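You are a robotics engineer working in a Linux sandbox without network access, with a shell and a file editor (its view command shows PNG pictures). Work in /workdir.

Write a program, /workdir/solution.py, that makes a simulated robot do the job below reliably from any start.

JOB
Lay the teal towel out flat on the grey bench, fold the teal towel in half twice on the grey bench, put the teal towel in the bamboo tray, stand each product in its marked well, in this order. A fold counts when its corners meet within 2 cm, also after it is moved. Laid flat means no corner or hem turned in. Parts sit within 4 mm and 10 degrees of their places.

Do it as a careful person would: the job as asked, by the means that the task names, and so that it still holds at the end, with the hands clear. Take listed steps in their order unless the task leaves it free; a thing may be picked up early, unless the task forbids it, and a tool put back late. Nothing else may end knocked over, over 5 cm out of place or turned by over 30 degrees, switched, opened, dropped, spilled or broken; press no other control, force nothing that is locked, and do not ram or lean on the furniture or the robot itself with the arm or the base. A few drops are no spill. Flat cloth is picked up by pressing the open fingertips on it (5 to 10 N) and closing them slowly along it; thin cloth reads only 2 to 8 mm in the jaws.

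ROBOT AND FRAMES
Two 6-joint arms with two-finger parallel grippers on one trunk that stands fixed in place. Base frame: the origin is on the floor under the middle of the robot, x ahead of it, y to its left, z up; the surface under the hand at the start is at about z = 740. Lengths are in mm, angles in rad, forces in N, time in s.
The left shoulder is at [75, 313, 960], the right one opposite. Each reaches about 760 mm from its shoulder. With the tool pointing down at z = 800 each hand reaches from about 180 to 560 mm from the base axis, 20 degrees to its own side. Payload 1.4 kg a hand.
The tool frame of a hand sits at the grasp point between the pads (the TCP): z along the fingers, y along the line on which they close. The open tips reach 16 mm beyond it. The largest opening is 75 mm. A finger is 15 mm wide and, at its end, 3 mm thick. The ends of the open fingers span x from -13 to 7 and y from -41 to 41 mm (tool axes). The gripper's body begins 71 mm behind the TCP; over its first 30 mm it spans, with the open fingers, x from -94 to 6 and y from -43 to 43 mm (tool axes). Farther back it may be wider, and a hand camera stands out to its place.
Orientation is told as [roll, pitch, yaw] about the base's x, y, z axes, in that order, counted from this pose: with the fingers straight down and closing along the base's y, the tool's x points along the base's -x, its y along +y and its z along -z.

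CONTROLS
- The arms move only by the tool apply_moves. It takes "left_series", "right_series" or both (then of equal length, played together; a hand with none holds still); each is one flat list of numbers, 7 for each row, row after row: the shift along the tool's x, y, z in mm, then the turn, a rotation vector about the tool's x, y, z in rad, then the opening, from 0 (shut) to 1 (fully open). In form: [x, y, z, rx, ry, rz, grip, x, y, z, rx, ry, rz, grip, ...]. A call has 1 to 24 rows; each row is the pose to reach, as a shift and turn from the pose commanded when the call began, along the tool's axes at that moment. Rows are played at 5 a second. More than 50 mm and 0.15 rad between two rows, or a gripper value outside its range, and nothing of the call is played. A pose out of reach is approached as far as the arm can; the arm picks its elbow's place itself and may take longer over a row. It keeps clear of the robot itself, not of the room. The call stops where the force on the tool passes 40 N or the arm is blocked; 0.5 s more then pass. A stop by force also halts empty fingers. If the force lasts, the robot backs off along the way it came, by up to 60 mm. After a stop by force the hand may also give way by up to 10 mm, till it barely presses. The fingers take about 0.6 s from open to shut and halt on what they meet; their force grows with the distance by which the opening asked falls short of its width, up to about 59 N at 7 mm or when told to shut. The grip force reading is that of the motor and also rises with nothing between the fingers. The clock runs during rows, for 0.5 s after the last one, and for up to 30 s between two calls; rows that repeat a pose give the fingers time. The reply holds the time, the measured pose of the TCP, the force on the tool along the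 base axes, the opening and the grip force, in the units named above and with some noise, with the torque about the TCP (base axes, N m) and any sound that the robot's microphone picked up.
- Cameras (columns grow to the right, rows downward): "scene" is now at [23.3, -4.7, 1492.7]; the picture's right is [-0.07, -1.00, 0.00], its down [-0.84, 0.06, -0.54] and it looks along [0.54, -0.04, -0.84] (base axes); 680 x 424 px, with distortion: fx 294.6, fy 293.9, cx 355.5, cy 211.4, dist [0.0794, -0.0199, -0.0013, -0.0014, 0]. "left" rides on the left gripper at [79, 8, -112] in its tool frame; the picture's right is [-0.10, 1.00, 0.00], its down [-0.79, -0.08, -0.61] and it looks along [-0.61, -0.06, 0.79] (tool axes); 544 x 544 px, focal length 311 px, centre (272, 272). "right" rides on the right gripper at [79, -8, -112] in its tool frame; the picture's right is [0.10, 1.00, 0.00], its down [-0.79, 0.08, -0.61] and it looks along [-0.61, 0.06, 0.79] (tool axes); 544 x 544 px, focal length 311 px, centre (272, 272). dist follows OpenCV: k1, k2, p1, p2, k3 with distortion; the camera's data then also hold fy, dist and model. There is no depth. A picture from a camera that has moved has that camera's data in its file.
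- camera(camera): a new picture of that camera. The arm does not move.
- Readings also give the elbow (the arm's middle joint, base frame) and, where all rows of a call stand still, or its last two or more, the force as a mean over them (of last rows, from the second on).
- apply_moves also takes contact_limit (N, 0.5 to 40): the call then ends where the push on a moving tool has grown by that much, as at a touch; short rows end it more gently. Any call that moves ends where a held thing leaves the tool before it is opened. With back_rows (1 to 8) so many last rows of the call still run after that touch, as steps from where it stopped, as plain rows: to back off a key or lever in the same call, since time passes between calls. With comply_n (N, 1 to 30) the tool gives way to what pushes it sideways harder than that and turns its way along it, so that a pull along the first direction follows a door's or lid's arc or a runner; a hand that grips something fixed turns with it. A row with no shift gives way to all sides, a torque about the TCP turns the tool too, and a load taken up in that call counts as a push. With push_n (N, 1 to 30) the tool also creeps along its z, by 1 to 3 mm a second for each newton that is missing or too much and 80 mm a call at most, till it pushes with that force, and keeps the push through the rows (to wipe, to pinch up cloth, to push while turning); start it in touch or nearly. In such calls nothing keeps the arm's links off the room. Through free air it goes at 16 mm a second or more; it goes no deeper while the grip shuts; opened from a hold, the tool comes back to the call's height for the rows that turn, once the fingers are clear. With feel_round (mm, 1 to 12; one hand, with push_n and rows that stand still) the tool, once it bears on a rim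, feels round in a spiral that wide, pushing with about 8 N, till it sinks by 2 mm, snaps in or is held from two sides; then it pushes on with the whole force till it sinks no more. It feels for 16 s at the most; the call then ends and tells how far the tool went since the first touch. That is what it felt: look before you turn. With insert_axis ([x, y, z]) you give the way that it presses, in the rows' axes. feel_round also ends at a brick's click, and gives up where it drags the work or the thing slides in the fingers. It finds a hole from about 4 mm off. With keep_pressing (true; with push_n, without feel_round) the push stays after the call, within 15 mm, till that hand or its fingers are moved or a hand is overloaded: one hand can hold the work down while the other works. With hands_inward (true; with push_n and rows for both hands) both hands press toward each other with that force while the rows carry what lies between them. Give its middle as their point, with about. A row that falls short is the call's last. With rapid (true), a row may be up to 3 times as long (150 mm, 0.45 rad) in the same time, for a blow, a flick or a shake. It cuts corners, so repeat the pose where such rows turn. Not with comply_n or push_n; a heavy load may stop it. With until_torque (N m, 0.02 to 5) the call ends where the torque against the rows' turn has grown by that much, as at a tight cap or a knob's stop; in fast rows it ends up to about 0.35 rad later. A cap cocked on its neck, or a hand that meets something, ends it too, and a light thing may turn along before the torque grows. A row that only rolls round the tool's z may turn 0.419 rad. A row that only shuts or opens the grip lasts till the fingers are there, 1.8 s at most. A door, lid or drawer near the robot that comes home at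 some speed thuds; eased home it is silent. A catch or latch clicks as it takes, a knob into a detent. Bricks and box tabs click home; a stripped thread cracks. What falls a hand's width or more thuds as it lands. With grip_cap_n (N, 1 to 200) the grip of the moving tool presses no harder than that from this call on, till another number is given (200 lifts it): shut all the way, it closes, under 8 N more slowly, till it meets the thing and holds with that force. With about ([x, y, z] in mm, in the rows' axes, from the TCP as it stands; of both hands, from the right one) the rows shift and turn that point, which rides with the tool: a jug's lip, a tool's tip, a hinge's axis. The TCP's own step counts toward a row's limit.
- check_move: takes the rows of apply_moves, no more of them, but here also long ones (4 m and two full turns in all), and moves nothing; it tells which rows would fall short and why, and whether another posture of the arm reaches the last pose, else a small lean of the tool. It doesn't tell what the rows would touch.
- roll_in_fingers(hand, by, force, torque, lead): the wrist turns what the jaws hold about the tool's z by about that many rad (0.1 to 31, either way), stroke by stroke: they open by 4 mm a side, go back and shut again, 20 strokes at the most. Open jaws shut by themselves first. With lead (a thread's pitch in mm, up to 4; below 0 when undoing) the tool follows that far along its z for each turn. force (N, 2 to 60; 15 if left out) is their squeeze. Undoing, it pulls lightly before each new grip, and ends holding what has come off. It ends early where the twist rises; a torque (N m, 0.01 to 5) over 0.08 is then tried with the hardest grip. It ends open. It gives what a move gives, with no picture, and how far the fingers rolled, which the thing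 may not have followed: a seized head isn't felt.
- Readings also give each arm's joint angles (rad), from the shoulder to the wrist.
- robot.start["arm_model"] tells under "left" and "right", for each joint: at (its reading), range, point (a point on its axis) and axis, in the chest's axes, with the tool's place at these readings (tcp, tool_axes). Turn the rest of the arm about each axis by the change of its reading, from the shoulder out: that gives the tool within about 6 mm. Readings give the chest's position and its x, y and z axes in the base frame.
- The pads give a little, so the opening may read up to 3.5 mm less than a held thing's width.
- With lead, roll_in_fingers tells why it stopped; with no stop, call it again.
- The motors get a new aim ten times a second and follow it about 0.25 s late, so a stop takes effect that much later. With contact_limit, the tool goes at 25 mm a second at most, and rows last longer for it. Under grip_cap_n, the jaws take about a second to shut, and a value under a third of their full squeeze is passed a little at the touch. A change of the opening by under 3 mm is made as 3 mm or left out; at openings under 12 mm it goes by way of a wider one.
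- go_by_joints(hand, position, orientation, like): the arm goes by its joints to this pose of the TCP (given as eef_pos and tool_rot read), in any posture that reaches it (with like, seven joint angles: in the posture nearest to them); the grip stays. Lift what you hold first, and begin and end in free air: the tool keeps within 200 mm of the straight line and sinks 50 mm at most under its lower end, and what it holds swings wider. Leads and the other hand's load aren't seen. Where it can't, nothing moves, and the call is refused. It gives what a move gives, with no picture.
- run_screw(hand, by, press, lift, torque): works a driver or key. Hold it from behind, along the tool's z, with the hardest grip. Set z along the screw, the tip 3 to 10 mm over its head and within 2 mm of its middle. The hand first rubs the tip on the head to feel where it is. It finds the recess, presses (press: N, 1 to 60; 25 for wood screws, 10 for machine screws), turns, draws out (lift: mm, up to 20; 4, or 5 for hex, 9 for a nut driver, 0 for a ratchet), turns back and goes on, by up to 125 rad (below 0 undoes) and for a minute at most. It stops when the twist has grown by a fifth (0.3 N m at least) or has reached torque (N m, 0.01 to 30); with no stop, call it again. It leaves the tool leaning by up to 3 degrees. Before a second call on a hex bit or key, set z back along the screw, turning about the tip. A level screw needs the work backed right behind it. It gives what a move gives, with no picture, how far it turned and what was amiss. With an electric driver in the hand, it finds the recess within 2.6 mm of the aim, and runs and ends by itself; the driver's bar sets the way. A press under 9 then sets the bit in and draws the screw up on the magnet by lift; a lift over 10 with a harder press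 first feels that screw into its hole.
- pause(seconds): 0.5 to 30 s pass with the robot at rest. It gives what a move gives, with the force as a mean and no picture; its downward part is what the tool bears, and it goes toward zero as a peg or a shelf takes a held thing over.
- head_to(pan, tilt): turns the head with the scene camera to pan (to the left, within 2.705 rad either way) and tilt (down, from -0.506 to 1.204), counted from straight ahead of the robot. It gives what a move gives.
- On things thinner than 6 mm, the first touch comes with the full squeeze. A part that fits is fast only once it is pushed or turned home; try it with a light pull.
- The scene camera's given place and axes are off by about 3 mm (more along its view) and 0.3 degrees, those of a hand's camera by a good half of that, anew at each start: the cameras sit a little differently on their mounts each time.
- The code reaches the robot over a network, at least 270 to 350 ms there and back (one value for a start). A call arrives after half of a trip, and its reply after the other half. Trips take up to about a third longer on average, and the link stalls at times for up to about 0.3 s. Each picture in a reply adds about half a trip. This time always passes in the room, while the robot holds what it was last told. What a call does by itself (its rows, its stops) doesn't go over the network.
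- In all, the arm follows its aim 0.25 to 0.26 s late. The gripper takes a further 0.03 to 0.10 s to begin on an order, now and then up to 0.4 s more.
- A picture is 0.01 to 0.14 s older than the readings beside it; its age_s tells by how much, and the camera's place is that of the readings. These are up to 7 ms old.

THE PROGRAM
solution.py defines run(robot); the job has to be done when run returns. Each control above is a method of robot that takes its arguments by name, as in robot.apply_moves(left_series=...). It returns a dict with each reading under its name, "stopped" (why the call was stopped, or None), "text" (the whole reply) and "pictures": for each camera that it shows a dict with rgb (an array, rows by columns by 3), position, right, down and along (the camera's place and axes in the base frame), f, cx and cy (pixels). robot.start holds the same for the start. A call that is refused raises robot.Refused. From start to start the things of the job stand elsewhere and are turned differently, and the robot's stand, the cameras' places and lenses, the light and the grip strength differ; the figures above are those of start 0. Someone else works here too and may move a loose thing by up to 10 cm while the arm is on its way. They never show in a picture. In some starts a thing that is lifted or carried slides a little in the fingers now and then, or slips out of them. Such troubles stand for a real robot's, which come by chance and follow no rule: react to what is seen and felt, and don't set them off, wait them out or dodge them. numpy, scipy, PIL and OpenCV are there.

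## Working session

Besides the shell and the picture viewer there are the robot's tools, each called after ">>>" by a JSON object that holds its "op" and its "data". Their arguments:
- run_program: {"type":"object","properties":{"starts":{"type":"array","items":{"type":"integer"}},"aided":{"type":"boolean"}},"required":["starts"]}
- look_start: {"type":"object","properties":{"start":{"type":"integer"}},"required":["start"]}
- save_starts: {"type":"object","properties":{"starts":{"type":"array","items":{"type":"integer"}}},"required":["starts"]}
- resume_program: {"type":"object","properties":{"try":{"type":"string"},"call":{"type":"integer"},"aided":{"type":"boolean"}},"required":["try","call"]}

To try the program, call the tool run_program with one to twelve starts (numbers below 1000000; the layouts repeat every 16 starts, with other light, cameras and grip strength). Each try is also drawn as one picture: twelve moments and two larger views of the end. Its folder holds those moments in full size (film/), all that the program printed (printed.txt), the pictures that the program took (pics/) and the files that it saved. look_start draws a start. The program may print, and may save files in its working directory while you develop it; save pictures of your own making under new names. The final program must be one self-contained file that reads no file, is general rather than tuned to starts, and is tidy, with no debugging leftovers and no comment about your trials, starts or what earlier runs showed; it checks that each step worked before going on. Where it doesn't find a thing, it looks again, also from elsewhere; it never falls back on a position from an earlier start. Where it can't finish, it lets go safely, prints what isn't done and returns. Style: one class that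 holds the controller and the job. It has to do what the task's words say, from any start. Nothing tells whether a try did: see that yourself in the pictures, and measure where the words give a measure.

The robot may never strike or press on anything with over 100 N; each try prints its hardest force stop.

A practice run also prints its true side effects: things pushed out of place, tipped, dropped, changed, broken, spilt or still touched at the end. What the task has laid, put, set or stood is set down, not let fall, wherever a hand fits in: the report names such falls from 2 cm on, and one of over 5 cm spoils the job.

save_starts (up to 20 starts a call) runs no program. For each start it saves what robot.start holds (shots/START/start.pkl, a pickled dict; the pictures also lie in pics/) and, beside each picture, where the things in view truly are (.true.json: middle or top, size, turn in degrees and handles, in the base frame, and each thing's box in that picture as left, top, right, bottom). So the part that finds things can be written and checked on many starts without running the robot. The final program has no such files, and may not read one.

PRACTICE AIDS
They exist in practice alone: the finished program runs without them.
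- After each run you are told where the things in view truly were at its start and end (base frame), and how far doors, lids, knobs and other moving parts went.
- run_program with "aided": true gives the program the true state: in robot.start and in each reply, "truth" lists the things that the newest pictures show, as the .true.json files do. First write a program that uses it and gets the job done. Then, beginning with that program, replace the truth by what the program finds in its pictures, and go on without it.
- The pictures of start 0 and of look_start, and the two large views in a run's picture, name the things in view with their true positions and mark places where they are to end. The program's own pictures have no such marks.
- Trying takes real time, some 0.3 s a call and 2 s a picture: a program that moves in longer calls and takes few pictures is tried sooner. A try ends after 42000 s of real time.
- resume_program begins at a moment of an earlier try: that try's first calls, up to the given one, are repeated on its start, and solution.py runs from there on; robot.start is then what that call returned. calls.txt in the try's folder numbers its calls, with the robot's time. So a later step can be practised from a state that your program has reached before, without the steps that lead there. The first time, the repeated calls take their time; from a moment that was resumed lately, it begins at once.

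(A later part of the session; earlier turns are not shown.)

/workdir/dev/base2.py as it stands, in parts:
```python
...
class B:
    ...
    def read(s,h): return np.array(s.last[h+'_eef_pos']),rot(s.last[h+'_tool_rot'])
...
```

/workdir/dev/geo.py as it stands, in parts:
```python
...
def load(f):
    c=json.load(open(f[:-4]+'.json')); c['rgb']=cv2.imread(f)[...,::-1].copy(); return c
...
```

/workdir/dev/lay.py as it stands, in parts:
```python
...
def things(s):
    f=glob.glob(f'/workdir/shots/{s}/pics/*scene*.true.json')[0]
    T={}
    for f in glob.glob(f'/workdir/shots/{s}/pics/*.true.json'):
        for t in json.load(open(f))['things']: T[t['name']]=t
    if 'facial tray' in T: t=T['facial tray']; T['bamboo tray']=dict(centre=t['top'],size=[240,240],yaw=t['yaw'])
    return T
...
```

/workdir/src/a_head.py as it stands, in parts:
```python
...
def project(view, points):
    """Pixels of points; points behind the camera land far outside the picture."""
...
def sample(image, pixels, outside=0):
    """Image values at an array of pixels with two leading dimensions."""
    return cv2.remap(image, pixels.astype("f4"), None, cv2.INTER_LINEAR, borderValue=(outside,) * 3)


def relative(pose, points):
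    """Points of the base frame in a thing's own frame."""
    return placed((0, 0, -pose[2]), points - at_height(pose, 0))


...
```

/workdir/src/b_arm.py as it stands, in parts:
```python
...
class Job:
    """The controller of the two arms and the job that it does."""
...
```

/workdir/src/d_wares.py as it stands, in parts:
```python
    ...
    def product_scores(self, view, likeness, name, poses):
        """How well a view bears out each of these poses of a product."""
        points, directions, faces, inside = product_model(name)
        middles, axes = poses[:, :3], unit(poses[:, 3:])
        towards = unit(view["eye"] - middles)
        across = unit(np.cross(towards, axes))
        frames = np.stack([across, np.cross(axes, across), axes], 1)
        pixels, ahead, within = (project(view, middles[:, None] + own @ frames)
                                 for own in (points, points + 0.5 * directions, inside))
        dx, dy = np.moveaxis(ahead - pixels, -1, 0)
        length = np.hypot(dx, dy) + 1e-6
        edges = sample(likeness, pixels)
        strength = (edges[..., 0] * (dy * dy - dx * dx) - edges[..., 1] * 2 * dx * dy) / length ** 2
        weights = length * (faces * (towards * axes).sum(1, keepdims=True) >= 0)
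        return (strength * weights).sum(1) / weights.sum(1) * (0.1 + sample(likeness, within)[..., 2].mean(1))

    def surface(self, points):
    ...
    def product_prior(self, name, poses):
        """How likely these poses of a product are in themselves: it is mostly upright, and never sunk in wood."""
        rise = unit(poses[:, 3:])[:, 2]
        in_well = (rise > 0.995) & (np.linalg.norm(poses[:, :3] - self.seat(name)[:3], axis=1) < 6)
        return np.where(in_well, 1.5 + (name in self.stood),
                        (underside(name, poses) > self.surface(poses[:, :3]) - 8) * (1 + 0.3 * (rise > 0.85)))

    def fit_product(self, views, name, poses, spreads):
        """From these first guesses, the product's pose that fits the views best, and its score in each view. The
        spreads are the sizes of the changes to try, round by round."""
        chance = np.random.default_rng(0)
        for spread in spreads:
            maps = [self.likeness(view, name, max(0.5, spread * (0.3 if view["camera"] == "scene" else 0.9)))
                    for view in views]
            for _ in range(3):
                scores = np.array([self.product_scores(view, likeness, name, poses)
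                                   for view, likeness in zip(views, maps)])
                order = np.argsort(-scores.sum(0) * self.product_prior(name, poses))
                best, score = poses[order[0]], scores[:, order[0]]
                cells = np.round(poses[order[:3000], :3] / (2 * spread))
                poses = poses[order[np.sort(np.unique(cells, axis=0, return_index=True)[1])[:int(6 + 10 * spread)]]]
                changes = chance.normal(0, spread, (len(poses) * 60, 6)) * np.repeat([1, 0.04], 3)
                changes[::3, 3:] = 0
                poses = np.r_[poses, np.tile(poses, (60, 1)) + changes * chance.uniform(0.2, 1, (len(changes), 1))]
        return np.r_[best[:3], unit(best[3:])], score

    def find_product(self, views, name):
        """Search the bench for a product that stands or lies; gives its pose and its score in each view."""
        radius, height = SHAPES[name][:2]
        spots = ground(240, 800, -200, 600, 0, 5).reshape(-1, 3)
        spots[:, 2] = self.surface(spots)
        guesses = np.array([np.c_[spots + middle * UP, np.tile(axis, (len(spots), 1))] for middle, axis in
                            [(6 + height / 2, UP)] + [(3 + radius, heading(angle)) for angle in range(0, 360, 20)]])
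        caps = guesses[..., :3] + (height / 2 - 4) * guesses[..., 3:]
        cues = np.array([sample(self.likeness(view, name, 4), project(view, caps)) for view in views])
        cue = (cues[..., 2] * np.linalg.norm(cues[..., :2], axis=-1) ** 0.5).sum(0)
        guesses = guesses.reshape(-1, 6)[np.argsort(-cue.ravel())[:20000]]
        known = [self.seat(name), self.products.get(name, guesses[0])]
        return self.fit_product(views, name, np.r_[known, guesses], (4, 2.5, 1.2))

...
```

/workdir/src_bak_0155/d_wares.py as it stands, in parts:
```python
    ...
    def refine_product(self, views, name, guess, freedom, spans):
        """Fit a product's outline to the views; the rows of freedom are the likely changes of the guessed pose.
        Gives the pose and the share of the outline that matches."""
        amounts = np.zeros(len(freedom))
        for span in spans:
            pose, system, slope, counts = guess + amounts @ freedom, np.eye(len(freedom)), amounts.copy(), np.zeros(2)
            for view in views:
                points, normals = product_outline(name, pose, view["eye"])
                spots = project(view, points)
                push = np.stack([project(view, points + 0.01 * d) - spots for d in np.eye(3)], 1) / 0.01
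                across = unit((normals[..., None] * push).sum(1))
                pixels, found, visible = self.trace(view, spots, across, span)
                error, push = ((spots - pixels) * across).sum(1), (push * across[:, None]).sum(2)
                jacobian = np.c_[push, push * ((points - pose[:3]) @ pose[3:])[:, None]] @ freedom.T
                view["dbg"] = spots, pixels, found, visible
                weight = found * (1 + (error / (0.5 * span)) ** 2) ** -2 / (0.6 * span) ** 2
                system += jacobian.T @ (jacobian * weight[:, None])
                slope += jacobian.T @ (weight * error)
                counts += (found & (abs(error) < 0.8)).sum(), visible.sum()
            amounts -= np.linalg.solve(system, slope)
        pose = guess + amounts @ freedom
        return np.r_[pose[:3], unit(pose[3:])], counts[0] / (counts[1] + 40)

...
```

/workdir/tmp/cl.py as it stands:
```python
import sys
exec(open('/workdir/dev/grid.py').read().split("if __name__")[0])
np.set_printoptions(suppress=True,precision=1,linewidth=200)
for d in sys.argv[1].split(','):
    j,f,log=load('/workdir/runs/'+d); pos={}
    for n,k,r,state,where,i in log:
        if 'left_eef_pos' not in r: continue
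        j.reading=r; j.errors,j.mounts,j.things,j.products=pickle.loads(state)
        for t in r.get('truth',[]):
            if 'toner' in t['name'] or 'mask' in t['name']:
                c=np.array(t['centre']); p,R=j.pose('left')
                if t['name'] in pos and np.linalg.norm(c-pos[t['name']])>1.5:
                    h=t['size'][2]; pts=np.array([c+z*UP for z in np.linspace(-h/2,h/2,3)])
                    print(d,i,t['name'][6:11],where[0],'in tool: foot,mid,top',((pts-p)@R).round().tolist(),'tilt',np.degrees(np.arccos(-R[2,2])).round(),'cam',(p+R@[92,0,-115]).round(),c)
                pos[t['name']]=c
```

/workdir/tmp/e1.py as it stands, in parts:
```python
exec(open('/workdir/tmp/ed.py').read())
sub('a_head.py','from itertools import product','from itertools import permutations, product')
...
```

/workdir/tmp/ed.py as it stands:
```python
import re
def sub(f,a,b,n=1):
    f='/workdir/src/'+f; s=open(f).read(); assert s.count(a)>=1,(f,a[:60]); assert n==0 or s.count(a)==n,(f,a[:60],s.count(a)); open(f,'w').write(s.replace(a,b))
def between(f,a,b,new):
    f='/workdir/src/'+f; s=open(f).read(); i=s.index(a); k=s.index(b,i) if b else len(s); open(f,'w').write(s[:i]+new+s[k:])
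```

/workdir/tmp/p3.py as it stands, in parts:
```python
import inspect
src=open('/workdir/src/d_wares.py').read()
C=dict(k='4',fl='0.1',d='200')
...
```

>>> {"op": "run_program", "data": {"starts": [194,198,199,200,201,202,203,204,205,206,207,208], "aided": true}}

```text
start 194: the program did not end by itself; ended at 55 s after 25 calls; force stops 0; side effects: none; picture: runs/084_start194/film.png
truly, at the start (base frame, mm): teal towel middle [404.0, 1.0, 758.0], its own corners [[280.0, -23.0, 743.0], [403.0, -98.0, 743.0], [526.0, -28.0, 743.0], [370.0, 110.0, 743.0]], 35% lying open; grey bench top [600.0, -55.0, 740.0], turned -90.0 degrees; facial tray top [349.0, -353.0, 745.0], turned -75.0 degrees; facial caddy middle [654.0, 155.0, 750.0], turned 75.0 degrees; small cleanser bottle middle [466.0, 233.0, 792.0], turned -92.0 degrees; small toner bottle middle [464.0, 165.0, 788.0], turned -92.0 degrees; small serum bottle middle [467.0, 301.0, 781.0], turned -92.0 degrees; small mask jar middle [396.0, 167.0, 769.0], turned -92.0 degrees; small cream jar middle [400.0, 303.0, 768.0], turned -92.0 degrees; small eye gel vial middle [398.0, 235.0, 776.0], turned -92.0 degrees; goods board middle [432.0, 234.0, 744.0], turned -92.0 degrees; bamboo tray middle [349.0, -353.0, 751.0], turned -75.0 degrees
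truly, at the end (base frame, mm): teal towel middle [404.0, 1.0, 758.0], its own corners [[280.0, -23.0, 743.0], [403.0, -98.0, 743.0], [526.0, -28.0, 743.0], [370.0, 110.0, 743.0]], 35% lying open; grey bench top [600.0, -55.0, 740.0], turned -90.0 degrees; facial tray top [349.0, -353.0, 745.0], turned -75.0 degrees; facial caddy middle [654.0, 155.0, 750.0], turned 75.0 degrees; small cleanser bottle middle [466.0, 233.0, 792.0], turned -92.0 degrees; small toner bottle middle [464.0, 165.0, 788.0], turned -92.0 degrees; small serum bottle middle [467.0, 301.0, 781.0], turned -92.0 degrees; small mask jar middle [396.0, 167.0, 769.0], turned -92.0 degrees; small cream jar middle [400.0, 303.0, 768.0], turned -92.0 degrees; small eye gel vial middle [398.0, 235.0, 776.0], turned -92.0 degrees; goods board middle [432.0, 234.0, 744.0], turned -92.0 degrees; bamboo tray middle [349.0, -353.0, 751.0], turned -75.0 degrees
cl 276/0.9 to 7/1.7 se 5/0.9

start 198: the program ran to its end; ended at 54 s after 25 calls; force stops 0; side effects: none; picture: runs/084_start198/film.png
truly, at the start (base frame, mm): teal towel middle [404.0, 1.0, 758.0], its own corners [[280.0, -23.0, 743.0], [403.0, -98.0, 743.0], [526.0, -28.0, 743.0], [370.0, 110.0, 743.0]], 35% lying open; grey bench top [600.0, -55.0, 740.0], turned -90.0 degrees; facial tray top [407.0, -379.0, 745.0], turned -73.0 degrees; facial caddy middle [656.0, 152.0, 750.0], turned 155.0 degrees; small cleanser bottle middle [472.0, 240.0, 792.0], turned -99.0 degrees; small toner bottle middle [461.0, 173.0, 788.0], turned -99.0 degrees; small serum bottle middle [482.0, 307.0, 781.0], turned -99.0 degrees; small mask jar middle [394.0, 183.0, 769.0], turned -99.0 degrees; small cream jar middle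 [415.0, 318.0, 768.0], turned -99.0 degrees; small eye gel vial middle [404.0, 251.0, 776.0], turned -99.0 degrees; bamboo tray middle [407.0, -379.0, 751.0], turned -73.0 degrees; goods board middle [438.0, 245.0, 744.0], turned -99.0 degrees
truly, at the end (base frame, mm): teal towel middle [404.0, 1.0, 758.0], its own corners [[280.0, -23.0, 743.0], [403.0, -98.0, 743.0], [526.0, -28.0, 743.0], [370.0, 110.0, 743.0]], 35% lying open; grey bench top [600.0, -55.0, 740.0], turned -90.0 degrees; facial tray top [407.0, -379.0, 745.0], turned -73.0 degrees; facial caddy middle [656.0, 152.0, 750.0], turned 155.0 degrees; small cleanser bottle middle [472.0, 240.0, 792.0], turned -99.0 degrees; small toner bottle middle [461.0, 173.0, 788.0], turned -99.0 degrees; small serum bottle middle [482.0, 307.0, 781.0], turned -99.0 degrees; small mask jar middle [394.0, 183.0, 769.0], turned -99.0 degrees; small cream jar middle [415.0, 318.0, 768.0], turned -99.0 degrees; small eye gel vial middle [404.0, 251.0, 776.0], turned -99.0 degrees; goods board middle [438.0, 245.0, 744.0], turned -99.0 degrees; bamboo tray middle [407.0, -379.0, 751.0], turned -73.0 degrees
cl 3/1.3 to 2/1.6 se 2/1.2 ma 2/1.5 cr 2/1.8 ey 2/2.0

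start 199: the program ran to its end; ended at 54 s after 25 calls; force stops 0; side effects: none; picture: runs/084_start199/film.png
truly, at the start (base frame, mm): teal towel middle [404.0, 1.0, 758.0], its own corners [[280.0, -23.0, 743.0], [403.0, -98.0, 743.0], [526.0, -28.0, 743.0], [370.0, 110.0, 743.0]], 35% lying open; grey bench top [600.0, -55.0, 740.0], turned -90.0 degrees; facial tray top [343.0, -437.0, 745.0], turned -107.0 degrees; facial caddy middle [676.0, 226.0, 750.0], turned -130.0 degrees; small cleanser bottle middle [477.0, 212.0, 792.0], turned -97.0 degrees; small toner bottle middle [470.0, 144.0, 788.0], turned -97.0 degrees; small serum bottle middle [494.0, 355.0, 773.0], turned -131.0 degrees; small mask jar middle [402.0, 152.0, 769.0], turned -97.0 degrees; small cream jar middle [418.0, 287.0, 768.0], turned -97.0 degrees; small eye gel vial middle [410.0, 219.0, 776.0], turned -97.0 degrees; goods board middle [444.0, 216.0, 744.0], turned -97.0 degrees; bamboo tray middle [343.0, -437.0, 751.0], turned -107.0 degrees
truly, at the end (base frame, mm): teal towel middle [404.0, 1.0, 758.0], its own corners [[280.0, -23.0, 743.0], [403.0, -98.0, 743.0], [526.0, -28.0, 743.0], [370.0, 110.0, 743.0]], 35% lying open; grey bench top [600.0, -55.0, 740.0], turned -90.0 degrees; facial tray top [343.0, -437.0, 745.0], turned -107.0 degrees; facial caddy middle [676.0, 226.0, 750.0], turned -130.0 degrees; small cleanser bottle middle [477.0, 212.0, 792.0], turned -97.0 degrees; small toner bottle middle [470.0, 144.0, 788.0], turned -97.0 degrees; small serum bottle middle [494.0, 355.0, 773.0], turned -131.0 degrees; small mask jar middle [402.0, 152.0, 769.0], turned -97.0 degrees; small cream jar middle [418.0, 287.0, 768.0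], turned -97.0 degrees; small eye gel vial middle [410.0, 219.0, 776.0], turned -97.0 degrees; goods board middle [444.0, 216.0, 744.0], turned -97.0 degrees; bamboo tray middle [343.0, -437.0, 751.0], turned -107.0 degrees
cl 7/1.3 to 5/1.8 se 8/1.1 ma 6/1.4 cr 6/1.7 ey 6/1.7

start 200: the program ran to its end; ended at 55 s after 25 calls; force stops 0; side effects: none; picture: runs/084_start200/film.png
truly, at the start (base frame, mm): teal towel middle [404.0, 1.0, 758.0], its own corners [[280.0, -23.0, 743.0], [403.0, -98.0, 743.0], [526.0, -28.0, 743.0], [370.0, 110.0, 743.0]], 35% lying open; grey bench top [600.0, -55.0, 740.0], turned -90.0 degrees; facial tray top [355.0, -404.0, 745.0], turned -66.0 degrees; facial caddy middle [671.0, 267.0, 750.0], turned -167.0 degrees; small cleanser bottle middle [465.0, 250.0, 792.0], turned -95.0 degrees; small toner bottle middle [458.0, 182.0, 788.0], turned -95.0 degrees; small serum bottle middle [471.0, 318.0, 781.0], turned -95.0 degrees; small mask jar middle [391.0, 189.0, 769.0], turned -95.0 degrees; small cream jar middle [403.0, 324.0, 768.0], turned -95.0 degrees; small eye gel vial middle [397.0, 256.0, 776.0], turned -95.0 degrees; goods board middle [431.0, 253.0, 744.0], turned -95.0 degrees; bamboo tray middle [355.0, -404.0, 751.0], turned -66.0 degrees
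truly, at the end (base frame, mm): teal towel middle [404.0, 1.0, 758.0], its own corners [[280.0, -23.0, 743.0], [403.0, -98.0, 743.0], [526.0, -28.0, 743.0], [370.0, 110.0, 743.0]], 35% lying open; grey bench top [600.0, -55.0, 740.0], turned -90.0 degrees; facial tray top [355.0, -404.0, 745.0], turned -66.0 degrees; facial caddy middle [671.0, 267.0, 750.0], turned -167.0 degrees; small cleanser bottle middle [465.0, 250.0, 792.0], turned -95.0 degrees; small toner bottle middle [458.0, 182.0, 788.0], turned -95.0 degrees; small serum bottle middle [471.0, 318.0, 781.0], turned -95.0 degrees; small mask jar middle [391.0, 189.0, 769.0], turned -95.0 degrees; small cream jar middle [403.0, 324.0, 768.0], turned -95.0 degrees; small eye gel vial middle [397.0, 256.0, 776.0], turned -95.0 degrees; goods board middle [431.0, 253.0, 744.0], turned -95.0 degrees; bamboo tray middle [355.0, -404.0, 751.0], turned -66.0 degrees
cl 10/1.3 to 9/1.6 se 10/1.1 ma 12/1.1 cr 11/1.5 ey 10/1.7

start 201: the program ran to its end; ended at 54 s after 25 calls; force stops 0; side effects: none; picture: runs/084_start201/film.png
truly, at the start (base frame, mm): teal towel middle [404.0, -49.0, 758.0], its own corners [[280.0, -73.0, 743.0], [403.0, -148.0, 743.0], [526.0, -78.0, 743.0], [370.0, 60.0, 743.0]], 35% lying open; grey bench top [600.0, -105.0, 740.0], turned -90.0 degrees; facial tray top [383.0, -418.0, 745.0], turned -87.0 degrees; facial caddy middle [637.0, 104.0, 750.0], turned -6.0 degrees; small cleanser bottle middle [482.0, 204.0, 792.0], turned -89.0 degrees; small toner bottle middle [483.0, 136.0, 788.0], turned -89.0 degrees; small serum bottle middle [480.0, 272.0, 781.0], turned -89.0 degrees; small mask jar middle [415.0, 135.0, 769.0], turned -89.0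 degrees; small cream jar middle [412.0, 271.0, 768.0], turned -89.0 degrees; small eye gel vial middle [414.0, 203.0, 776.0], turned -89.0 degrees; bamboo tray middle [383.0, -418.0, 751.0], turned -87.0 degrees; goods board middle [448.0, 204.0, 744.0], turned -89.0 degrees
truly, at the end (base frame, mm): teal towel middle [404.0, -49.0, 758.0], its own corners [[280.0, -73.0, 743.0], [403.0, -148.0, 743.0], [526.0, -78.0, 743.0], [370.0, 60.0, 743.0]], 35% lying open; grey bench top [600.0, -105.0, 740.0], turned -90.0 degrees; facial tray top [383.0, -418.0, 745.0], turned -87.0 degrees; facial caddy middle [637.0, 104.0, 750.0], turned -6.0 degrees; small cleanser bottle middle [482.0, 204.0, 792.0], turned -89.0 degrees; small toner bottle middle [483.0, 136.0, 788.0], turned -89.0 degrees; small serum bottle middle [480.0, 272.0, 781.0], turned -89.0 degrees; small mask jar middle [415.0, 135.0, 769.0], turned -89.0 degrees; small cream jar middle [412.0, 271.0, 768.0], turned -89.0 degrees; small eye gel vial middle [414.0, 203.0, 776.0], turned -89.0 degrees; goods board middle [448.0, 204.0, 744.0], turned -89.0 degrees; bamboo tray middle [383.0, -418.0, 751.0], turned -87.0 degrees
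cl 3/1.2 to 2/1.5 se 5/0.9 ma 3/1.3 cr 3/1.7 ey 2/1.8

start 202: the program ran to its end; ended at 90 s after 31 calls; force stops 0; side effects: none; picture: runs/084_start202/film.png
truly, at the start (base frame, mm): teal towel middle [404.0, 1.0, 758.0], its own corners [[280.0, -23.0, 743.0], [403.0, -98.0, 743.0], [526.0, -28.0, 743.0], [370.0, 110.0, 743.0]], 35% lying open; grey bench top [600.0, -55.0, 740.0], turned -90.0 degrees; facial tray top [419.0, -454.0, 745.0], turned -70.0 degrees; facial caddy middle [663.0, 120.0, 750.0], turned -77.0 degrees; small cleanser bottle middle [473.0, 244.0, 792.0], turned -85.0 degrees; small toner bottle middle [478.0, 176.0, 788.0], turned -85.0 degrees; small serum bottle middle [452.0, 385.0, 752.0], turned -176.0 degrees; small mask jar middle [411.0, 170.0, 769.0], turned -85.0 degrees; small cream jar middle [399.0, 306.0, 768.0], turned -85.0 degrees; small eye gel vial middle [405.0, 238.0, 776.0], turned -85.0 degrees; goods board middle [439.0, 241.0, 744.0], turned -85.0 degrees; bamboo tray middle [419.0, -454.0, 751.0], turned -70.0 degrees
truly, at the end (base frame, mm): teal towel middle [404.0, 1.0, 758.0], its own corners [[280.0, -23.0, 743.0], [403.0, -98.0, 743.0], [526.0, -28.0, 743.0], [370.0, 110.0, 743.0]], 35% lying open; grey bench top [600.0, -55.0, 740.0], turned -90.0 degrees; facial tray top [419.0, -454.0, 745.0], turned -70.0 degrees; facial caddy middle [663.0, 120.0, 750.0], turned -77.0 degrees; small cleanser bottle middle [473.0, 244.0, 792.0], turned -85.0 degrees; small toner bottle middle [478.0, 176.0, 788.0], turned -85.0 degrees; small serum bottle middle [452.0, 385.0, 752.0], turned -176.0 degrees; small mask jar middle [411.0, 170.0, 769.0], turned -85.0 degrees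; small cream jar middle [399.0, 306.0, 768.0], turned -85.0 degrees; small eye gel vial middle [405.0, 238.0, 776.0], turned -85.0 degrees; goods board middle [439.0, 241.0, 744.0], turned -85.0 degrees; bamboo tray middle [419.0, -454.0, 751.0], turned -70.0 degrees
cl 270/1.0 to 5/1.6 se 6/1.2 ma 5/1.7 cr 4/2.0 ey 6/2.0

start 203: the program ran to its end; ended at 63 s after 28 calls; force stops 0; side effects: none; picture: runs/084_start203/film.png
truly, at the start (base frame, mm): teal towel middle [404.0, 1.0, 758.0], its own corners [[280.0, -23.0, 743.0], [403.0, -98.0, 743.0], [526.0, -28.0, 743.0], [370.0, 110.0, 743.0]], 35% lying open; grey bench top [600.0, -55.0, 740.0], turned -90.0 degrees; facial tray top [324.0, -349.0, 745.0], turned -85.0 degrees; facial caddy middle [637.0, 150.0, 750.0], turned 8.0 degrees; small cleanser bottle middle [469.0, 241.0, 792.0], turned -84.0 degrees; small toner bottle middle [476.0, 174.0, 788.0], turned -84.0 degrees; small serum bottle middle [453.0, 383.0, 752.0], turned -172.0 degrees; small mask jar middle [408.0, 167.0, 769.0], turned -84.0 degrees; small cream jar middle [394.0, 302.0, 768.0], turned -84.0 degrees; small eye gel vial middle [401.0, 235.0, 776.0], turned -84.0 degrees; bamboo tray middle [324.0, -349.0, 751.0], turned -85.0 degrees; goods board middle [435.0, 238.0, 744.0], turned -84.0 degrees
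truly, at the end (base frame, mm): teal towel middle [404.0, 1.0, 758.0], its own corners [[280.0, -23.0, 743.0], [403.0, -98.0, 743.0], [526.0, -28.0, 743.0], [370.0, 110.0, 743.0]], 35% lying open; grey bench top [600.0, -55.0, 740.0], turned -90.0 degrees; facial tray top [324.0, -349.0, 745.0], turned -85.0 degrees; facial caddy middle [637.0, 150.0, 750.0], turned 8.0 degrees; small cleanser bottle middle [469.0, 241.0, 792.0], turned -84.0 degrees; small toner bottle middle [476.0, 174.0, 788.0], turned -84.0 degrees; small serum bottle middle [453.0, 383.0, 752.0], turned -172.0 degrees; small mask jar middle [408.0, 167.0, 769.0], turned -84.0 degrees; small cream jar middle [394.0, 302.0, 768.0], turned -84.0 degrees; small eye gel vial middle [401.0, 235.0, 776.0], turned -84.0 degrees; goods board middle [435.0, 238.0, 744.0], turned -84.0 degrees; bamboo tray middle [324.0, -349.0, 751.0], turned -85.0 degrees
cl 3/1.6 to 2/1.9 se 2/1.5 ma 3/1.3 cr 3/1.9 ey 3/1.9

start 204: the program ran to its end; ended at 54 s after 25 calls; force stops 0; side effects: none; picture: runs/084_start204/film.png
truly, at the start (base frame, mm): teal towel middle [404.0, -49.0, 758.0], its own corners [[280.0, -73.0, 743.0], [403.0, -148.0, 743.0], [526.0, -78.0, 743.0], [370.0, 60.0, 743.0]], 35% lying open; grey bench top [600.0, -105.0, 740.0], turned -90.0 degrees; facial tray top [448.0, -420.0, 745.0], turned -120.0 degrees; facial caddy middle [647.0, 178.0, 750.0], turned 140.0 degrees; small cleanser bottle middle [469.0, 192.0, 792.0], turned -101.0 degrees; small toner bottle middle [456.0, 125.0, 788.0], turned -101.0 degrees; small serum bottle middle [482.0, 258.0, 781.0], turned -101.0 degrees; small mask jar middle [390.0, 137.0, 769.0], turned -101.0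 degrees; small cream jar middle [415.0, 271.0, 768.0], turned -101.0 degrees; small eye gel vial middle [402.0, 204.0, 776.0], turned -101.0 degrees; goods board middle [436.0, 198.0, 744.0], turned -101.0 degrees; bamboo tray middle [448.0, -420.0, 751.0], turned -120.0 degrees
truly, at the end (base frame, mm): teal towel middle [404.0, -49.0, 758.0], its own corners [[280.0, -73.0, 743.0], [403.0, -148.0, 743.0], [526.0, -78.0, 743.0], [370.0, 60.0, 743.0]], 35% lying open; grey bench top [600.0, -105.0, 740.0], turned -90.0 degrees; facial tray top [448.0, -420.0, 745.0], turned -120.0 degrees; facial caddy middle [647.0, 178.0, 750.0], turned 140.0 degrees; small cleanser bottle middle [469.0, 192.0, 792.0], turned -101.0 degrees; small toner bottle middle [456.0, 125.0, 788.0], turned -101.0 degrees; small serum bottle middle [482.0, 258.0, 781.0], turned -101.0 degrees; small mask jar middle [390.0, 137.0, 769.0], turned -101.0 degrees; small cream jar middle [415.0, 271.0, 768.0], turned -101.0 degrees; small eye gel vial middle [402.0, 204.0, 776.0], turned -101.0 degrees; goods board middle [436.0, 198.0, 744.0], turned -101.0 degrees; bamboo tray middle [448.0, -420.0, 751.0], turned -120.0 degrees
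cl 2/1.4 to 2/1.8 se 3/1.1 ma 1/1.2 cr 2/1.5 ey 2/1.7

start 205: the program ran to its end; ended at 60 s after 27 calls; force stops 0; side effects: none; picture: runs/084_start205/film.png
truly, at the start (base frame, mm): teal towel middle [404.0, 101.0, 758.0], its own corners [[280.0, 77.0, 743.0], [403.0, 2.0, 743.0], [526.0, 72.0, 743.0], [370.0, 210.0, 743.0]], 35% lying open; grey bench top [600.0, 45.0, 740.0], turned -90.0 degrees; facial tray top [360.0, -261.0, 745.0], turned -110.0 degrees; facial caddy middle [668.0, 263.0, 750.0], turned 71.0 degrees; small cleanser bottle middle [466.0, 339.0, 792.0], turned -94.0 degrees; small toner bottle middle [461.0, 271.0, 788.0], turned -94.0 degrees; small serum bottle middle [471.0, 407.0, 781.0], turned -94.0 degrees; small mask jar middle [393.0, 276.0, 769.0], turned -94.0 degrees; small cream jar middle [373.0, 459.0, 764.0], turned 179.0 degrees; small eye gel vial middle [398.0, 344.0, 776.0], turned -94.0 degrees; bamboo tray middle [360.0, -261.0, 751.0], turned -110.0 degrees; goods board middle [432.0, 341.0, 744.0], turned -94.0 degrees
truly, at the end (base frame, mm): teal towel middle [404.0, 101.0, 758.0], its own corners [[280.0, 77.0, 743.0], [403.0, 2.0, 743.0], [526.0, 72.0, 743.0], [370.0, 210.0, 743.0]], 35% lying open; grey bench top [600.0, 45.0, 740.0], turned -90.0 degrees; facial tray top [360.0, -261.0, 745.0], turned -110.0 degrees; facial caddy middle [668.0, 263.0, 750.0], turned 71.0 degrees; small cleanser bottle middle [466.0, 339.0, 792.0], turned -94.0 degrees; small toner bottle middle [461.0, 271.0, 788.0], turned -94.0 degrees; small serum bottle middle [471.0, 407.0, 781.0], turned -94.0 degrees; small mask jar middle [393.0, 276.0, 769.0], turned -94.0 degrees;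 small cream jar middle [373.0, 459.0, 764.0], turned 179.0 degrees; small eye gel vial middle [398.0, 344.0, 776.0], turned -94.0 degrees; goods board middle [432.0, 341.0, 744.0], turned -94.0 degrees; bamboo tray middle [360.0, -261.0, 751.0], turned -110.0 degrees
cl 8/1.2 to 8/1.7 se 8/1.1 ma 8/1.6 cr 19/1.1 ey 8/1.9

start 206: the program ran to its end; ended at 55 s after 25 calls; force stops 0; side effects: none; picture: runs/084_start206/film.png
truly, at the start (base frame, mm): teal towel middle [404.0, 1.0, 758.0], its own corners [[280.0, -23.0, 743.0], [403.0, -98.0, 743.0], [526.0, -28.0, 743.0], [370.0, 110.0, 743.0]], 35% lying open; grey bench top [600.0, -55.0, 740.0], turned -90.0 degrees; facial caddy middle [658.0, 205.0, 750.0], turned 89.0 degrees; small cleanser bottle middle [487.0, 266.0, 792.0], turned -91.0 degrees; small toner bottle middle [485.0, 198.0, 788.0], turned -91.0 degrees; small serum bottle middle [488.0, 334.0, 781.0], turned -91.0 degrees; small mask jar middle [417.0, 200.0, 769.0], turned -91.0 degrees; small cream jar middle [420.0, 336.0, 768.0], turned -91.0 degrees; small eye gel vial middle [419.0, 268.0, 776.0], turned -91.0 degrees; goods board middle [453.0, 267.0, 744.0], turned -91.0 degrees
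truly, at the end (base frame, mm): teal towel middle [404.0, 1.0, 758.0], its own corners [[280.0, -23.0, 743.0], [403.0, -98.0, 743.0], [526.0, -28.0, 743.0], [370.0, 110.0, 743.0]], 35% lying open; grey bench top [600.0, -55.0, 740.0], turned -90.0 degrees; facial tray top [448.0, -449.0, 745.0], turned -80.0 degrees; facial caddy middle [658.0, 205.0, 750.0], turned 89.0 degrees; small cleanser bottle middle [487.0, 266.0, 792.0], turned -91.0 degrees; small toner bottle middle [485.0, 198.0, 788.0], turned -91.0 degrees; small serum bottle middle [488.0, 334.0, 781.0], turned -91.0 degrees; small mask jar middle [417.0, 200.0, 769.0], turned -91.0 degrees; small cream jar middle [420.0, 336.0, 768.0], turned -91.0 degrees; small eye gel vial middle [419.0, 268.0, 776.0], turned -91.0 degrees; goods board middle [453.0, 267.0, 744.0], turned -91.0 degrees; bamboo tray middle [448.0, -449.0, 751.0], turned -80.0 degrees
cl 2/1.3 to 3/1.9 se 4/1.2 ma 4/1.3 cr 3/1.7 ey 3/1.9

start 207: the program ran to its end; ended at 55 s after 25 calls; force stops 0; side effects: none; picture: runs/084_start207/film.png
truly, at the start (base frame, mm): teal towel middle [404.0, 1.0, 758.0], its own corners [[280.0, -23.0, 743.0], [403.0, -98.0, 743.0], [526.0, -28.0, 743.0], [370.0, 110.0, 743.0]], 35% lying open; grey bench top [600.0, -55.0, 740.0], turned -90.0 degrees; facial tray top [351.0, -433.0, 745.0], turned -81.0 degrees; facial caddy middle [666.0, 118.0, 750.0], turned 67.0 degrees; small cleanser bottle middle [485.0, 246.0, 792.0], turned -91.0 degrees; small toner bottle middle [484.0, 178.0, 788.0], turned -91.0 degrees; small serum bottle middle [486.0, 314.0, 781.0], turned -91.0 degrees; small mask jar middle [416.0, 179.0, 769.0], turned -91.0 degrees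; small cream jar middle [418.0, 315.0, 768.0], turned -91.0 degrees; small eye gel vial middle [417.0, 247.0, 776.0], turned -91.0 degrees; goods board middle [451.0, 246.0, 744.0], turned -91.0 degrees; bamboo tray middle [351.0, -433.0, 751.0], turned -81.0 degrees
truly, at the end (base frame, mm): teal towel middle [404.0, 1.0, 758.0], its own corners [[280.0, -23.0, 743.0], [403.0, -98.0, 743.0], [526.0, -28.0, 743.0], [370.0, 110.0, 743.0]], 35% lying open; grey bench top [600.0, -55.0, 740.0], turned -90.0 degrees; facial tray top [351.0, -433.0, 745.0], turned -81.0 degrees; facial caddy middle [666.0, 118.0, 750.0], turned 67.0 degrees; small cleanser bottle middle [485.0, 246.0, 792.0], turned -91.0 degrees; small toner bottle middle [484.0, 178.0, 788.0], turned -91.0 degrees; small serum bottle middle [486.0, 314.0, 781.0], turned -91.0 degrees; small mask jar middle [416.0, 179.0, 769.0], turned -91.0 degrees; small cream jar middle [418.0, 315.0, 768.0], turned -91.0 degrees; small eye gel vial middle [417.0, 247.0, 776.0], turned -91.0 degrees; bamboo tray middle [351.0, -433.0, 751.0], turned -81.0 degrees; goods board middle [451.0, 246.0, 744.0], turned -91.0 degrees
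cl 4/1.2 to 3/1.6 se 4/0.8 ma 3/1.7 cr 4/1.4 ey 3/1.7

start 208: the program ran to its end; ended at 53 s after 25 calls; force stops 0; side effects: none; picture: runs/084_start208/film.png
truly, at the start (base frame, mm): teal towel middle [404.0, 1.0, 758.0], its own corners [[280.0, -23.0, 743.0], [403.0, -98.0, 743.0], [526.0, -28.0, 743.0], [370.0, 110.0, 743.0]], 35% lying open; grey bench top [600.0, -55.0, 740.0], turned -90.0 degrees; facial tray top [399.0, -414.0, 745.0], turned -112.0 degrees; facial caddy middle [657.0, 210.0, 750.0], turned 38.0 degrees; small cleanser bottle middle [473.0, 266.0, 792.0], turned -85.0 degrees; small toner bottle middle [478.0, 198.0, 788.0], turned -85.0 degrees; small serum bottle middle [467.0, 334.0, 781.0], turned -85.0 degrees; small mask jar middle [410.0, 193.0, 769.0], turned -85.0 degrees; small cream jar middle [399.0, 328.0, 768.0], turned -85.0 degrees; small eye gel vial middle [405.0, 261.0, 776.0], turned -85.0 degrees; goods board middle [439.0, 263.0, 744.0], turned -85.0 degrees
truly, at the end (base frame, mm): teal towel middle [404.0, 1.0, 758.0], its own corners [[280.0, -23.0, 743.0], [403.0, -98.0, 743.0], [526.0, -28.0, 743.0], [370.0, 110.0, 743.0]], 35% lying open; grey bench top [600.0, -55.0, 740.0], turned -90.0 degrees; facial tray top [399.0, -414.0, 745.0], turned -112.0 degrees; facial caddy middle [657.0, 210.0, 750.0], turned 38.0 degrees; small cleanser bottle middle [473.0, 266.0, 792.0], turned -85.0 degrees; small toner bottle middle [478.0, 198.0, 788.0], turned -85.0 degrees; small serum bottle middle [467.0, 334.0, 781.0], turned -85.0 degrees; small mask jar middle [410.0, 193.0, 769.0], turned -85.0 degrees; small cream jar middle [399.0, 328.0, 768.0], turned -85.0 degrees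; small eye gel vial middle [405.0, 261.0, 776.0], turned -85.0 degrees; goods board middle [439.0, 263.0, 744.0], turned -85.0 degrees; bamboo tray middle [399.0, -414.0, 751.0], turned -112.0 degrees
cl 1/1.3 to 2/1.7 se 3/1.1 ma 3/1.3 cr 2/1.6 ey 2/1.8
```

```bash
cd /workdir; ls -la runs/084_start194; cat runs/084_start194/printed.txt; tail -3 runs/084_start194/calls.txt; tail -4 runs/084_start194/out.txt; grep MARK runs/084_*/out.txt; free -g; cat src/c_see.py | head -90
```

```text
total 1560
drwxr-xr-x   4 agent agent    4096 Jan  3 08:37 .
drwxr-xr-x 317 agent agent   12288 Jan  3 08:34 ..
-rw-r--r--   1 agent agent     469 Jan  1  1970 calls.txt
drwxr-xr-x   2 agent agent    4096 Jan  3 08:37 film
-rw-r--r--   1 agent agent 1444196 Jan  1  1970 film.png
-rw-r--r--   1 agent agent    2757 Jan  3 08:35 out.txt
drwxr-xr-x   2 agent agent    4096 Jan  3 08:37 pics
-rw-r--r--   1 agent agent      29 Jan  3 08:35 printed.txt
-rw-r--r--   1 agent agent  111806 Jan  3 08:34 solution.py
cl 276/0.9 to 7/1.7 se 5/0.9 23 50.9 s camera
24 54.1 s apply_moves
25 54.5 s camera
25 cam left look/view_from/survey_products
FOUND cleanser [ 253.7 -105.7  -23.3] 100 0 [0.12, 0.17, 0.11, 0.0, 0.16, 0.15, 0.17]
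FOUND toner [-6.6  0.4 -0.5] 0 0 [0.35, 0.43, 0.44, 0.47, 0.0, 0.0, 0.0]
FOUND serum [-5.   1.1 -0.6] 0 0 [0.19, 0.2, 0.47, 0.0, 0.0, 0.0, 0.0]
runs/084_start194/out.txt:==== MARK cal 11 22.0 25
runs/084_start198/out.txt:==== MARK cal 11 21.5 26
runs/084_start199/out.txt:==== MARK cal 11 21.7 25
runs/084_start200/out.txt:==== MARK cal 11 22.1 28
runs/084_start201/out.txt:==== MARK cal 11 21.1 28
runs/084_start202/out.txt:==== MARK cal 11 22.1 30
runs/084_start203/out.txt:==== MARK cal 12 20.1 21
runs/084_start204/out.txt:==== MARK cal 11 21.0 30
runs/084_start205/out.txt:==== MARK cal 11 22.0 26
runs/084_start206/out.txt:==== MARK cal 11 21.8 30
runs/084_start207/out.txt:==== MARK cal 11 22.0 29
runs/084_start208/out.txt:==== MARK cal 11 21.2 21
               total        used        free      shared  buff/cache   available
Mem:               3           0           3           0           0           3
Swap:              0           0           0
    # -------------------------------------------------------------- pictures

    def look(self, camera):
        """A new picture, white-balanced on the bench, with the camera's true place."""
        picture = self.robot.camera(camera=camera)["pictures"][camera]
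        view = {
            "camera": camera,
            "given": (np.array(picture["position"], float),
                      np.array([picture[axis] for axis in ("right", "down", "along")], float).T),
            "focal": np.array([picture["f"], picture.get("fy", picture["f"])]),
            "centre": np.array([picture["cx"], picture["cy"]]) - 0.5,
            "dist": picture.get("dist", [0] * 5),
            "slack": np.zeros(6),
        }
        rgb = np.asarray(picture["rgb"], "f4")
        clear = np.ones(rgb.shape[:2], "u1")
        if camera in HANDS:
            view["read"] = self.read_pose(camera)
        self.aim_camera(view)
        for hand in HANDS:
            for part in self.arm_parts(hand, hand == camera):
                if hand == camera or ((part - view["eye"]) @ view["axes"][:, 2]).min() > 20:
                    cv2.fillConvexPoly(clear, cv2.convexHull(project(view, part).astype("i4")), 0)
        view["clear"] = clear.astype("f4")
        pixels = project(view, ground(200, 900, -500, 500, BENCH, 8))
        colours = sample(rgb, pixels)[sample(view["clear"], pixels) > 0.99]
        if len(colours) < 20:
            colours = rgb.reshape(-1, 3)
        darkest = colours.min(1)
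        view["rgb"] = rgb / np.median(colours[darkest >= 0.8 * np.percentile(darkest, 95)], 0).clip(20)
        return view

    def overlook(self):
        """A picture of the whole bench with the hands out of the way."""
        self.park()
        return self.look("scene")

    def arm_parts(self, hand, own_view):
        """Points whose convex hulls cover the arm; for its own camera only the gripper."""
        p, R = self.pose(hand)
        half = self.gap(hand) / 2
        parts = [[(x, y, z) for x in (12, -96) for y in (-46, 46) for z in (-66, -130)]]
        for side in (-1, 1):
            parts.append([(x, side * (half + y), 17) for x in (6, -8) for y in (-2, 4)]
                         + [(x, side * (half + y), z) for x in (12, -82) for y in (-2, 27) for z in (-48, -72)])
        parts = [np.array(part) @ R.T + p for part in parts]
        if not own_view:
            joints = [*arm_joints(hand, p, R)[0][1:5], R @ [-44, 0, -110] + p]
            links = [(*pair, 48) for pair in zip(joints, joints[1:])] + [(joints[3], R @ [92, 0, -115] + p, 24)]
            ball = unit(np.indices((3, 3, 3)).reshape(3, -1).T - 1.0)
            parts += [np.r_[a + radius * ball, b + radius * ball] for a, b, radius in links]
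        return parts

    def aim_camera(self, view):
        """Set the view's eye and axes from its given place and the calibration, and for a hand its true pose."""
        eye, axes = view["given"]
        camera = view["camera"]
        mount = self.mounts[camera]
        if camera in HANDS:
            p, R = view["read"]
            true_p, true_R = self.true_pose(camera, p, R)
            eye, axes = true_p + true_R @ R.T @ (eye - p), true_R @ R.T @ axes
        view["eye"] = eye + axes @ mount[:3] + view["slack"][:3]
        view["axes"] = turn(view["slack"][3:]) @ axes @ turn(mount[3:])
        if camera in HANDS:
            twist = turn(view["slack"][3:])
            view["tool"] = eye + view["slack"][:3] + twist @ (true_p - eye), twist @ true_R

    # -------------------------------------------------------------- fitting edge models to pictures

    def trace(self, view, spots, across, span, contrast=None):
        """Search span pixels to each side of these spots for an edge with the given contrast, or with any. Gives
        the edges' pixels, their strengths (0 where there is none), and where the spot is in plain view."""
        step = max(0.5, span / 20)
        offsets = np.arange(-span - 3 * step, span + 3.1 * step, step)
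        pixels = spots[:, None] + offsets[:, None] * across[:, None]
        if ("light", step) not in view:
            view["light", step] = cv2.GaussianBlur(view["rgb"] ** 2, (0, 0), 1.4 * step)
        light = sample(view["light", step], pixels)
        clear = sample(view["clear"], pixels) > 0.99
        rise = (light[:, 4:] - light[:, :-4]) * (clear[:, 4:] & clear[:, :-4])[..., None]
        if contrast is None:
            weight = 0.7 / (light[:, 5:-1] + light[:, 1:-5] + 0.03)
            steps = [np.linalg.norm(weight * part, axis=2) for part in (rise[:, :-2], rise[:, 1:-1], rise[:, 2:])]
        else:
            steps = [(contrast[:, None] * part).sum(2) for part in (rise[:, :-2], rise[:, 1:-1], rise[:, 2:])]
        before, peak, after = steps
        offsets, rows = offsets[3:-3], np.arange(len(spots))
        strong = (peak >= before) & (peak > after) & (peak > 0.05) & (before > 0) & (after > 0)
        best = (strong * np.minimum(peak, 0.6 if contrast is None else 0.3) * (1 - 0.5 * (offsets / span) ** 2)).argmax(1)
```

View /workdir/tmp/a.png

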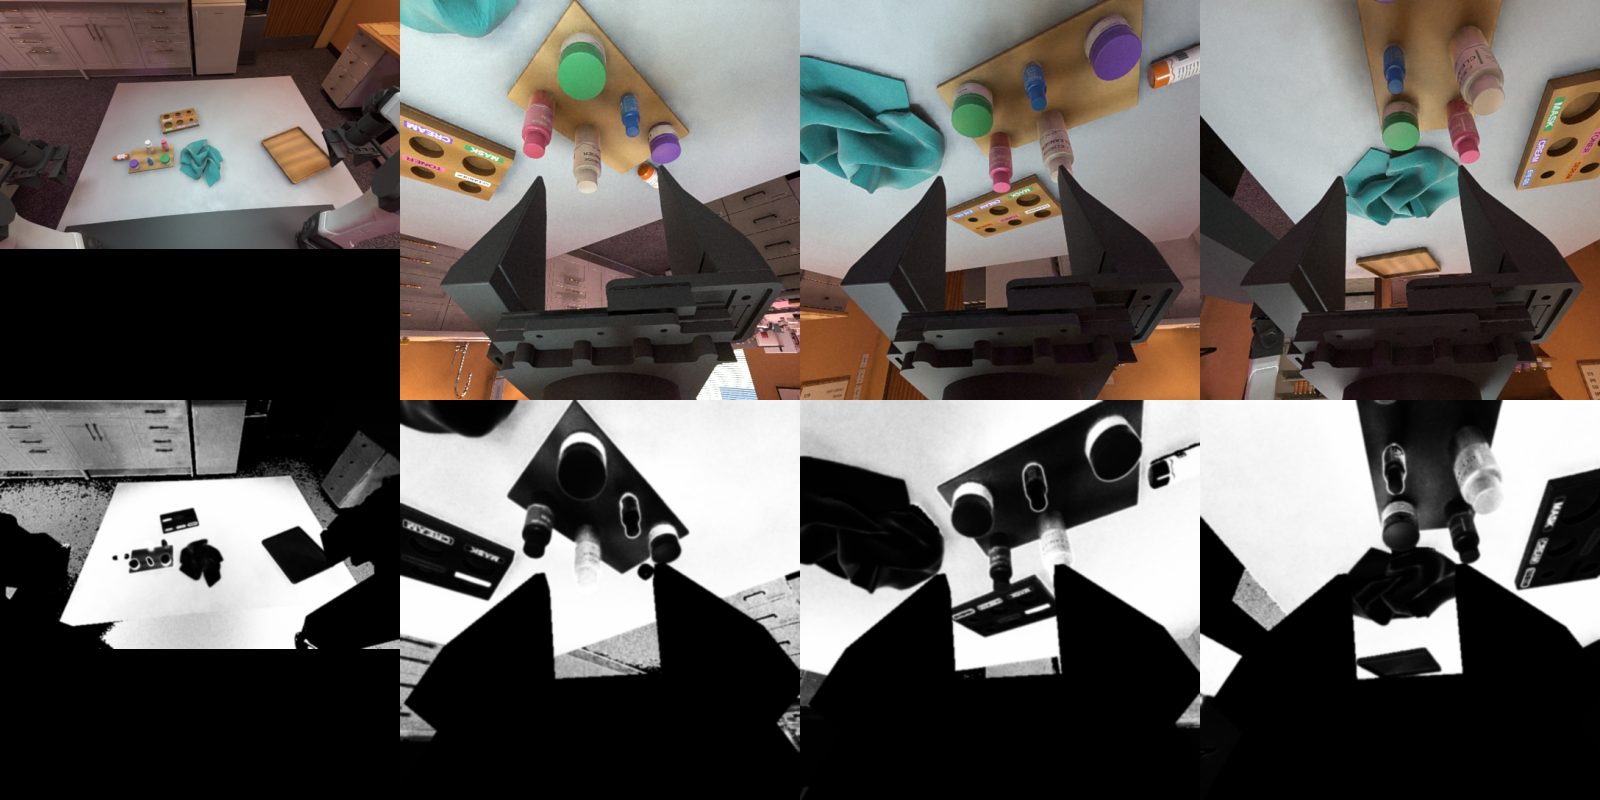

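```bash
cd /workdir; cat > tmp/e.py <<'EOF'
exec(open('/workdir/tmp/ed.py').read())
sub('d_wares.py','''                scores = np.array([self.product_scores(view, likeness, name, poses)
                                   for view, likeness in zip(views, maps)])
''','''                scores = np.hstack([[self.product_scores(view, likeness, name, poses[i:i + 2000])
                                     for view, likeness in zip(views, maps)] for i in range(0, len(poses), 2000)])
''')
sub('d_wares.py','''        cues = np.array([sample(self.likeness(view, name, 4), project(view, caps)) for view in views])
        cue = (cues[..., 2] * np.linalg.norm(cues[..., :2], axis=-1) ** 0.5).sum(0)
''','''        cue = 0
        for view in views:
            cues = sample(self.likeness(view, name, 4), np.array([project(view, row) for row in caps]))
            cue += cues[..., 2] * np.linalg.norm(cues[..., :2], axis=-1) ** 0.5
''')
sub('d_wares.py','''        return (strength * weights).sum(1) / weights.sum(1) * (0.1 + sample(likeness, within)[..., 2].mean(1))
''','''        shares = [(strength * weights)[:, part].sum(1) / weights[:, part].sum(1) for part in np.s_[:, :7, 7:14, 14:]]
        return (shares[0] + BAL * np.min(shares, 0)) / (1 + 0.6 * BAL) * (0.1 + sample(likeness, within)[..., 2].mean(1))
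''')
EOF
python3 tmp/e.py 2>&1 | tail -1; cat > tmp/cl2.py <<'EOF'
exec(open('/workdir/tmp/cl.py').read().split("if __name__")[0])
BAL=float(sys.argv[1]); names=sys.argv[2].split(',')
for d in sorted(glob.glob('runs/084*'))[1:]:
    j,V,P,T=load(d[5:]); V=V[:7]; out=[]
    for n in names:
        c=np.array(P[n]['centre']); r=[]
        for near in (1,0):
            j.product_prior=lambda name,poses: Job.product_prior(j,name,poses)*((np.linalg.norm(poses[:,:3]-c,axis=1)<(22 if near else 45))==near)
            p,s=j.find_product(V,n); r.append(s.sum()*Job.product_prior(j,n,p[None])[0])
        out.append(f'{n[:2]} {r[0]:.2f} {r[1]:.2f} {relative(j.things["caddy"],p[:3])[:2].astype(int)} {p[5]:.1f}')
    print(d[-3:],*out,resource.getrusage(0).ru_maxrss//1024,flush=True)
EOF
(OMP_NUM_THREADS=1 python3 tmp/cl2.py 0 cleanser > tmp/o0.txt 2>&1 & OMP_NUM_THREADS=1 python3 tmp/cl2.py 1.5 cleanser > tmp/o1.txt 2>&1; wait); paste tmp/o0.txt tmp/o1.txt
```

```text
198 cl 1.70 0.96 [-108  -15] -0.2 332	198 cl 1.76 0.70 [ 50 -65] 0.1 332
199 cl 1.70 1.01 [56 75] -0.1 355	199 cl 1.82 0.88 [-43  65] 0.0 355
200 cl 1.69 0.99 [10 78] 0.0 355	200 cl 1.79 0.63 [-29  53] 0.0 355
201 cl 1.55 1.01 [108  19] -0.2 355	201 cl 1.53 0.58 [29 55] 0.0 355
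202 cl 1.17 1.02 [-17  75] -0.1 359	202 cl 0.01 0.78 [-66 -33] 0.0 363
203 cl 2.02 1.01 [112  20] -0.1 359	203 cl 2.15 1.00 [-158  222] -0.3 363
204 cl 1.87 1.00 [-108   -3] -0.1 361	204 cl 2.01 0.60 [-59  -8] 0.2 363
205 cl 1.59 0.91 [113   8] 0.0 361	205 cl 1.75 0.67 [61 51] 0.0 363
206 cl 1.74 0.90 [60 53] -0.0 361	206 cl 1.89 0.74 [60 53] -0.0 363
207 cl 1.59 0.86 [57 54] 0.1 361	207 cl 1.69 0.66 [57 55] 0.1 363
208 cl 1.71 1.01 [110   0] -0.1 362	208 cl 1.87 0.54 [ 17 -52] -0.1 363
```

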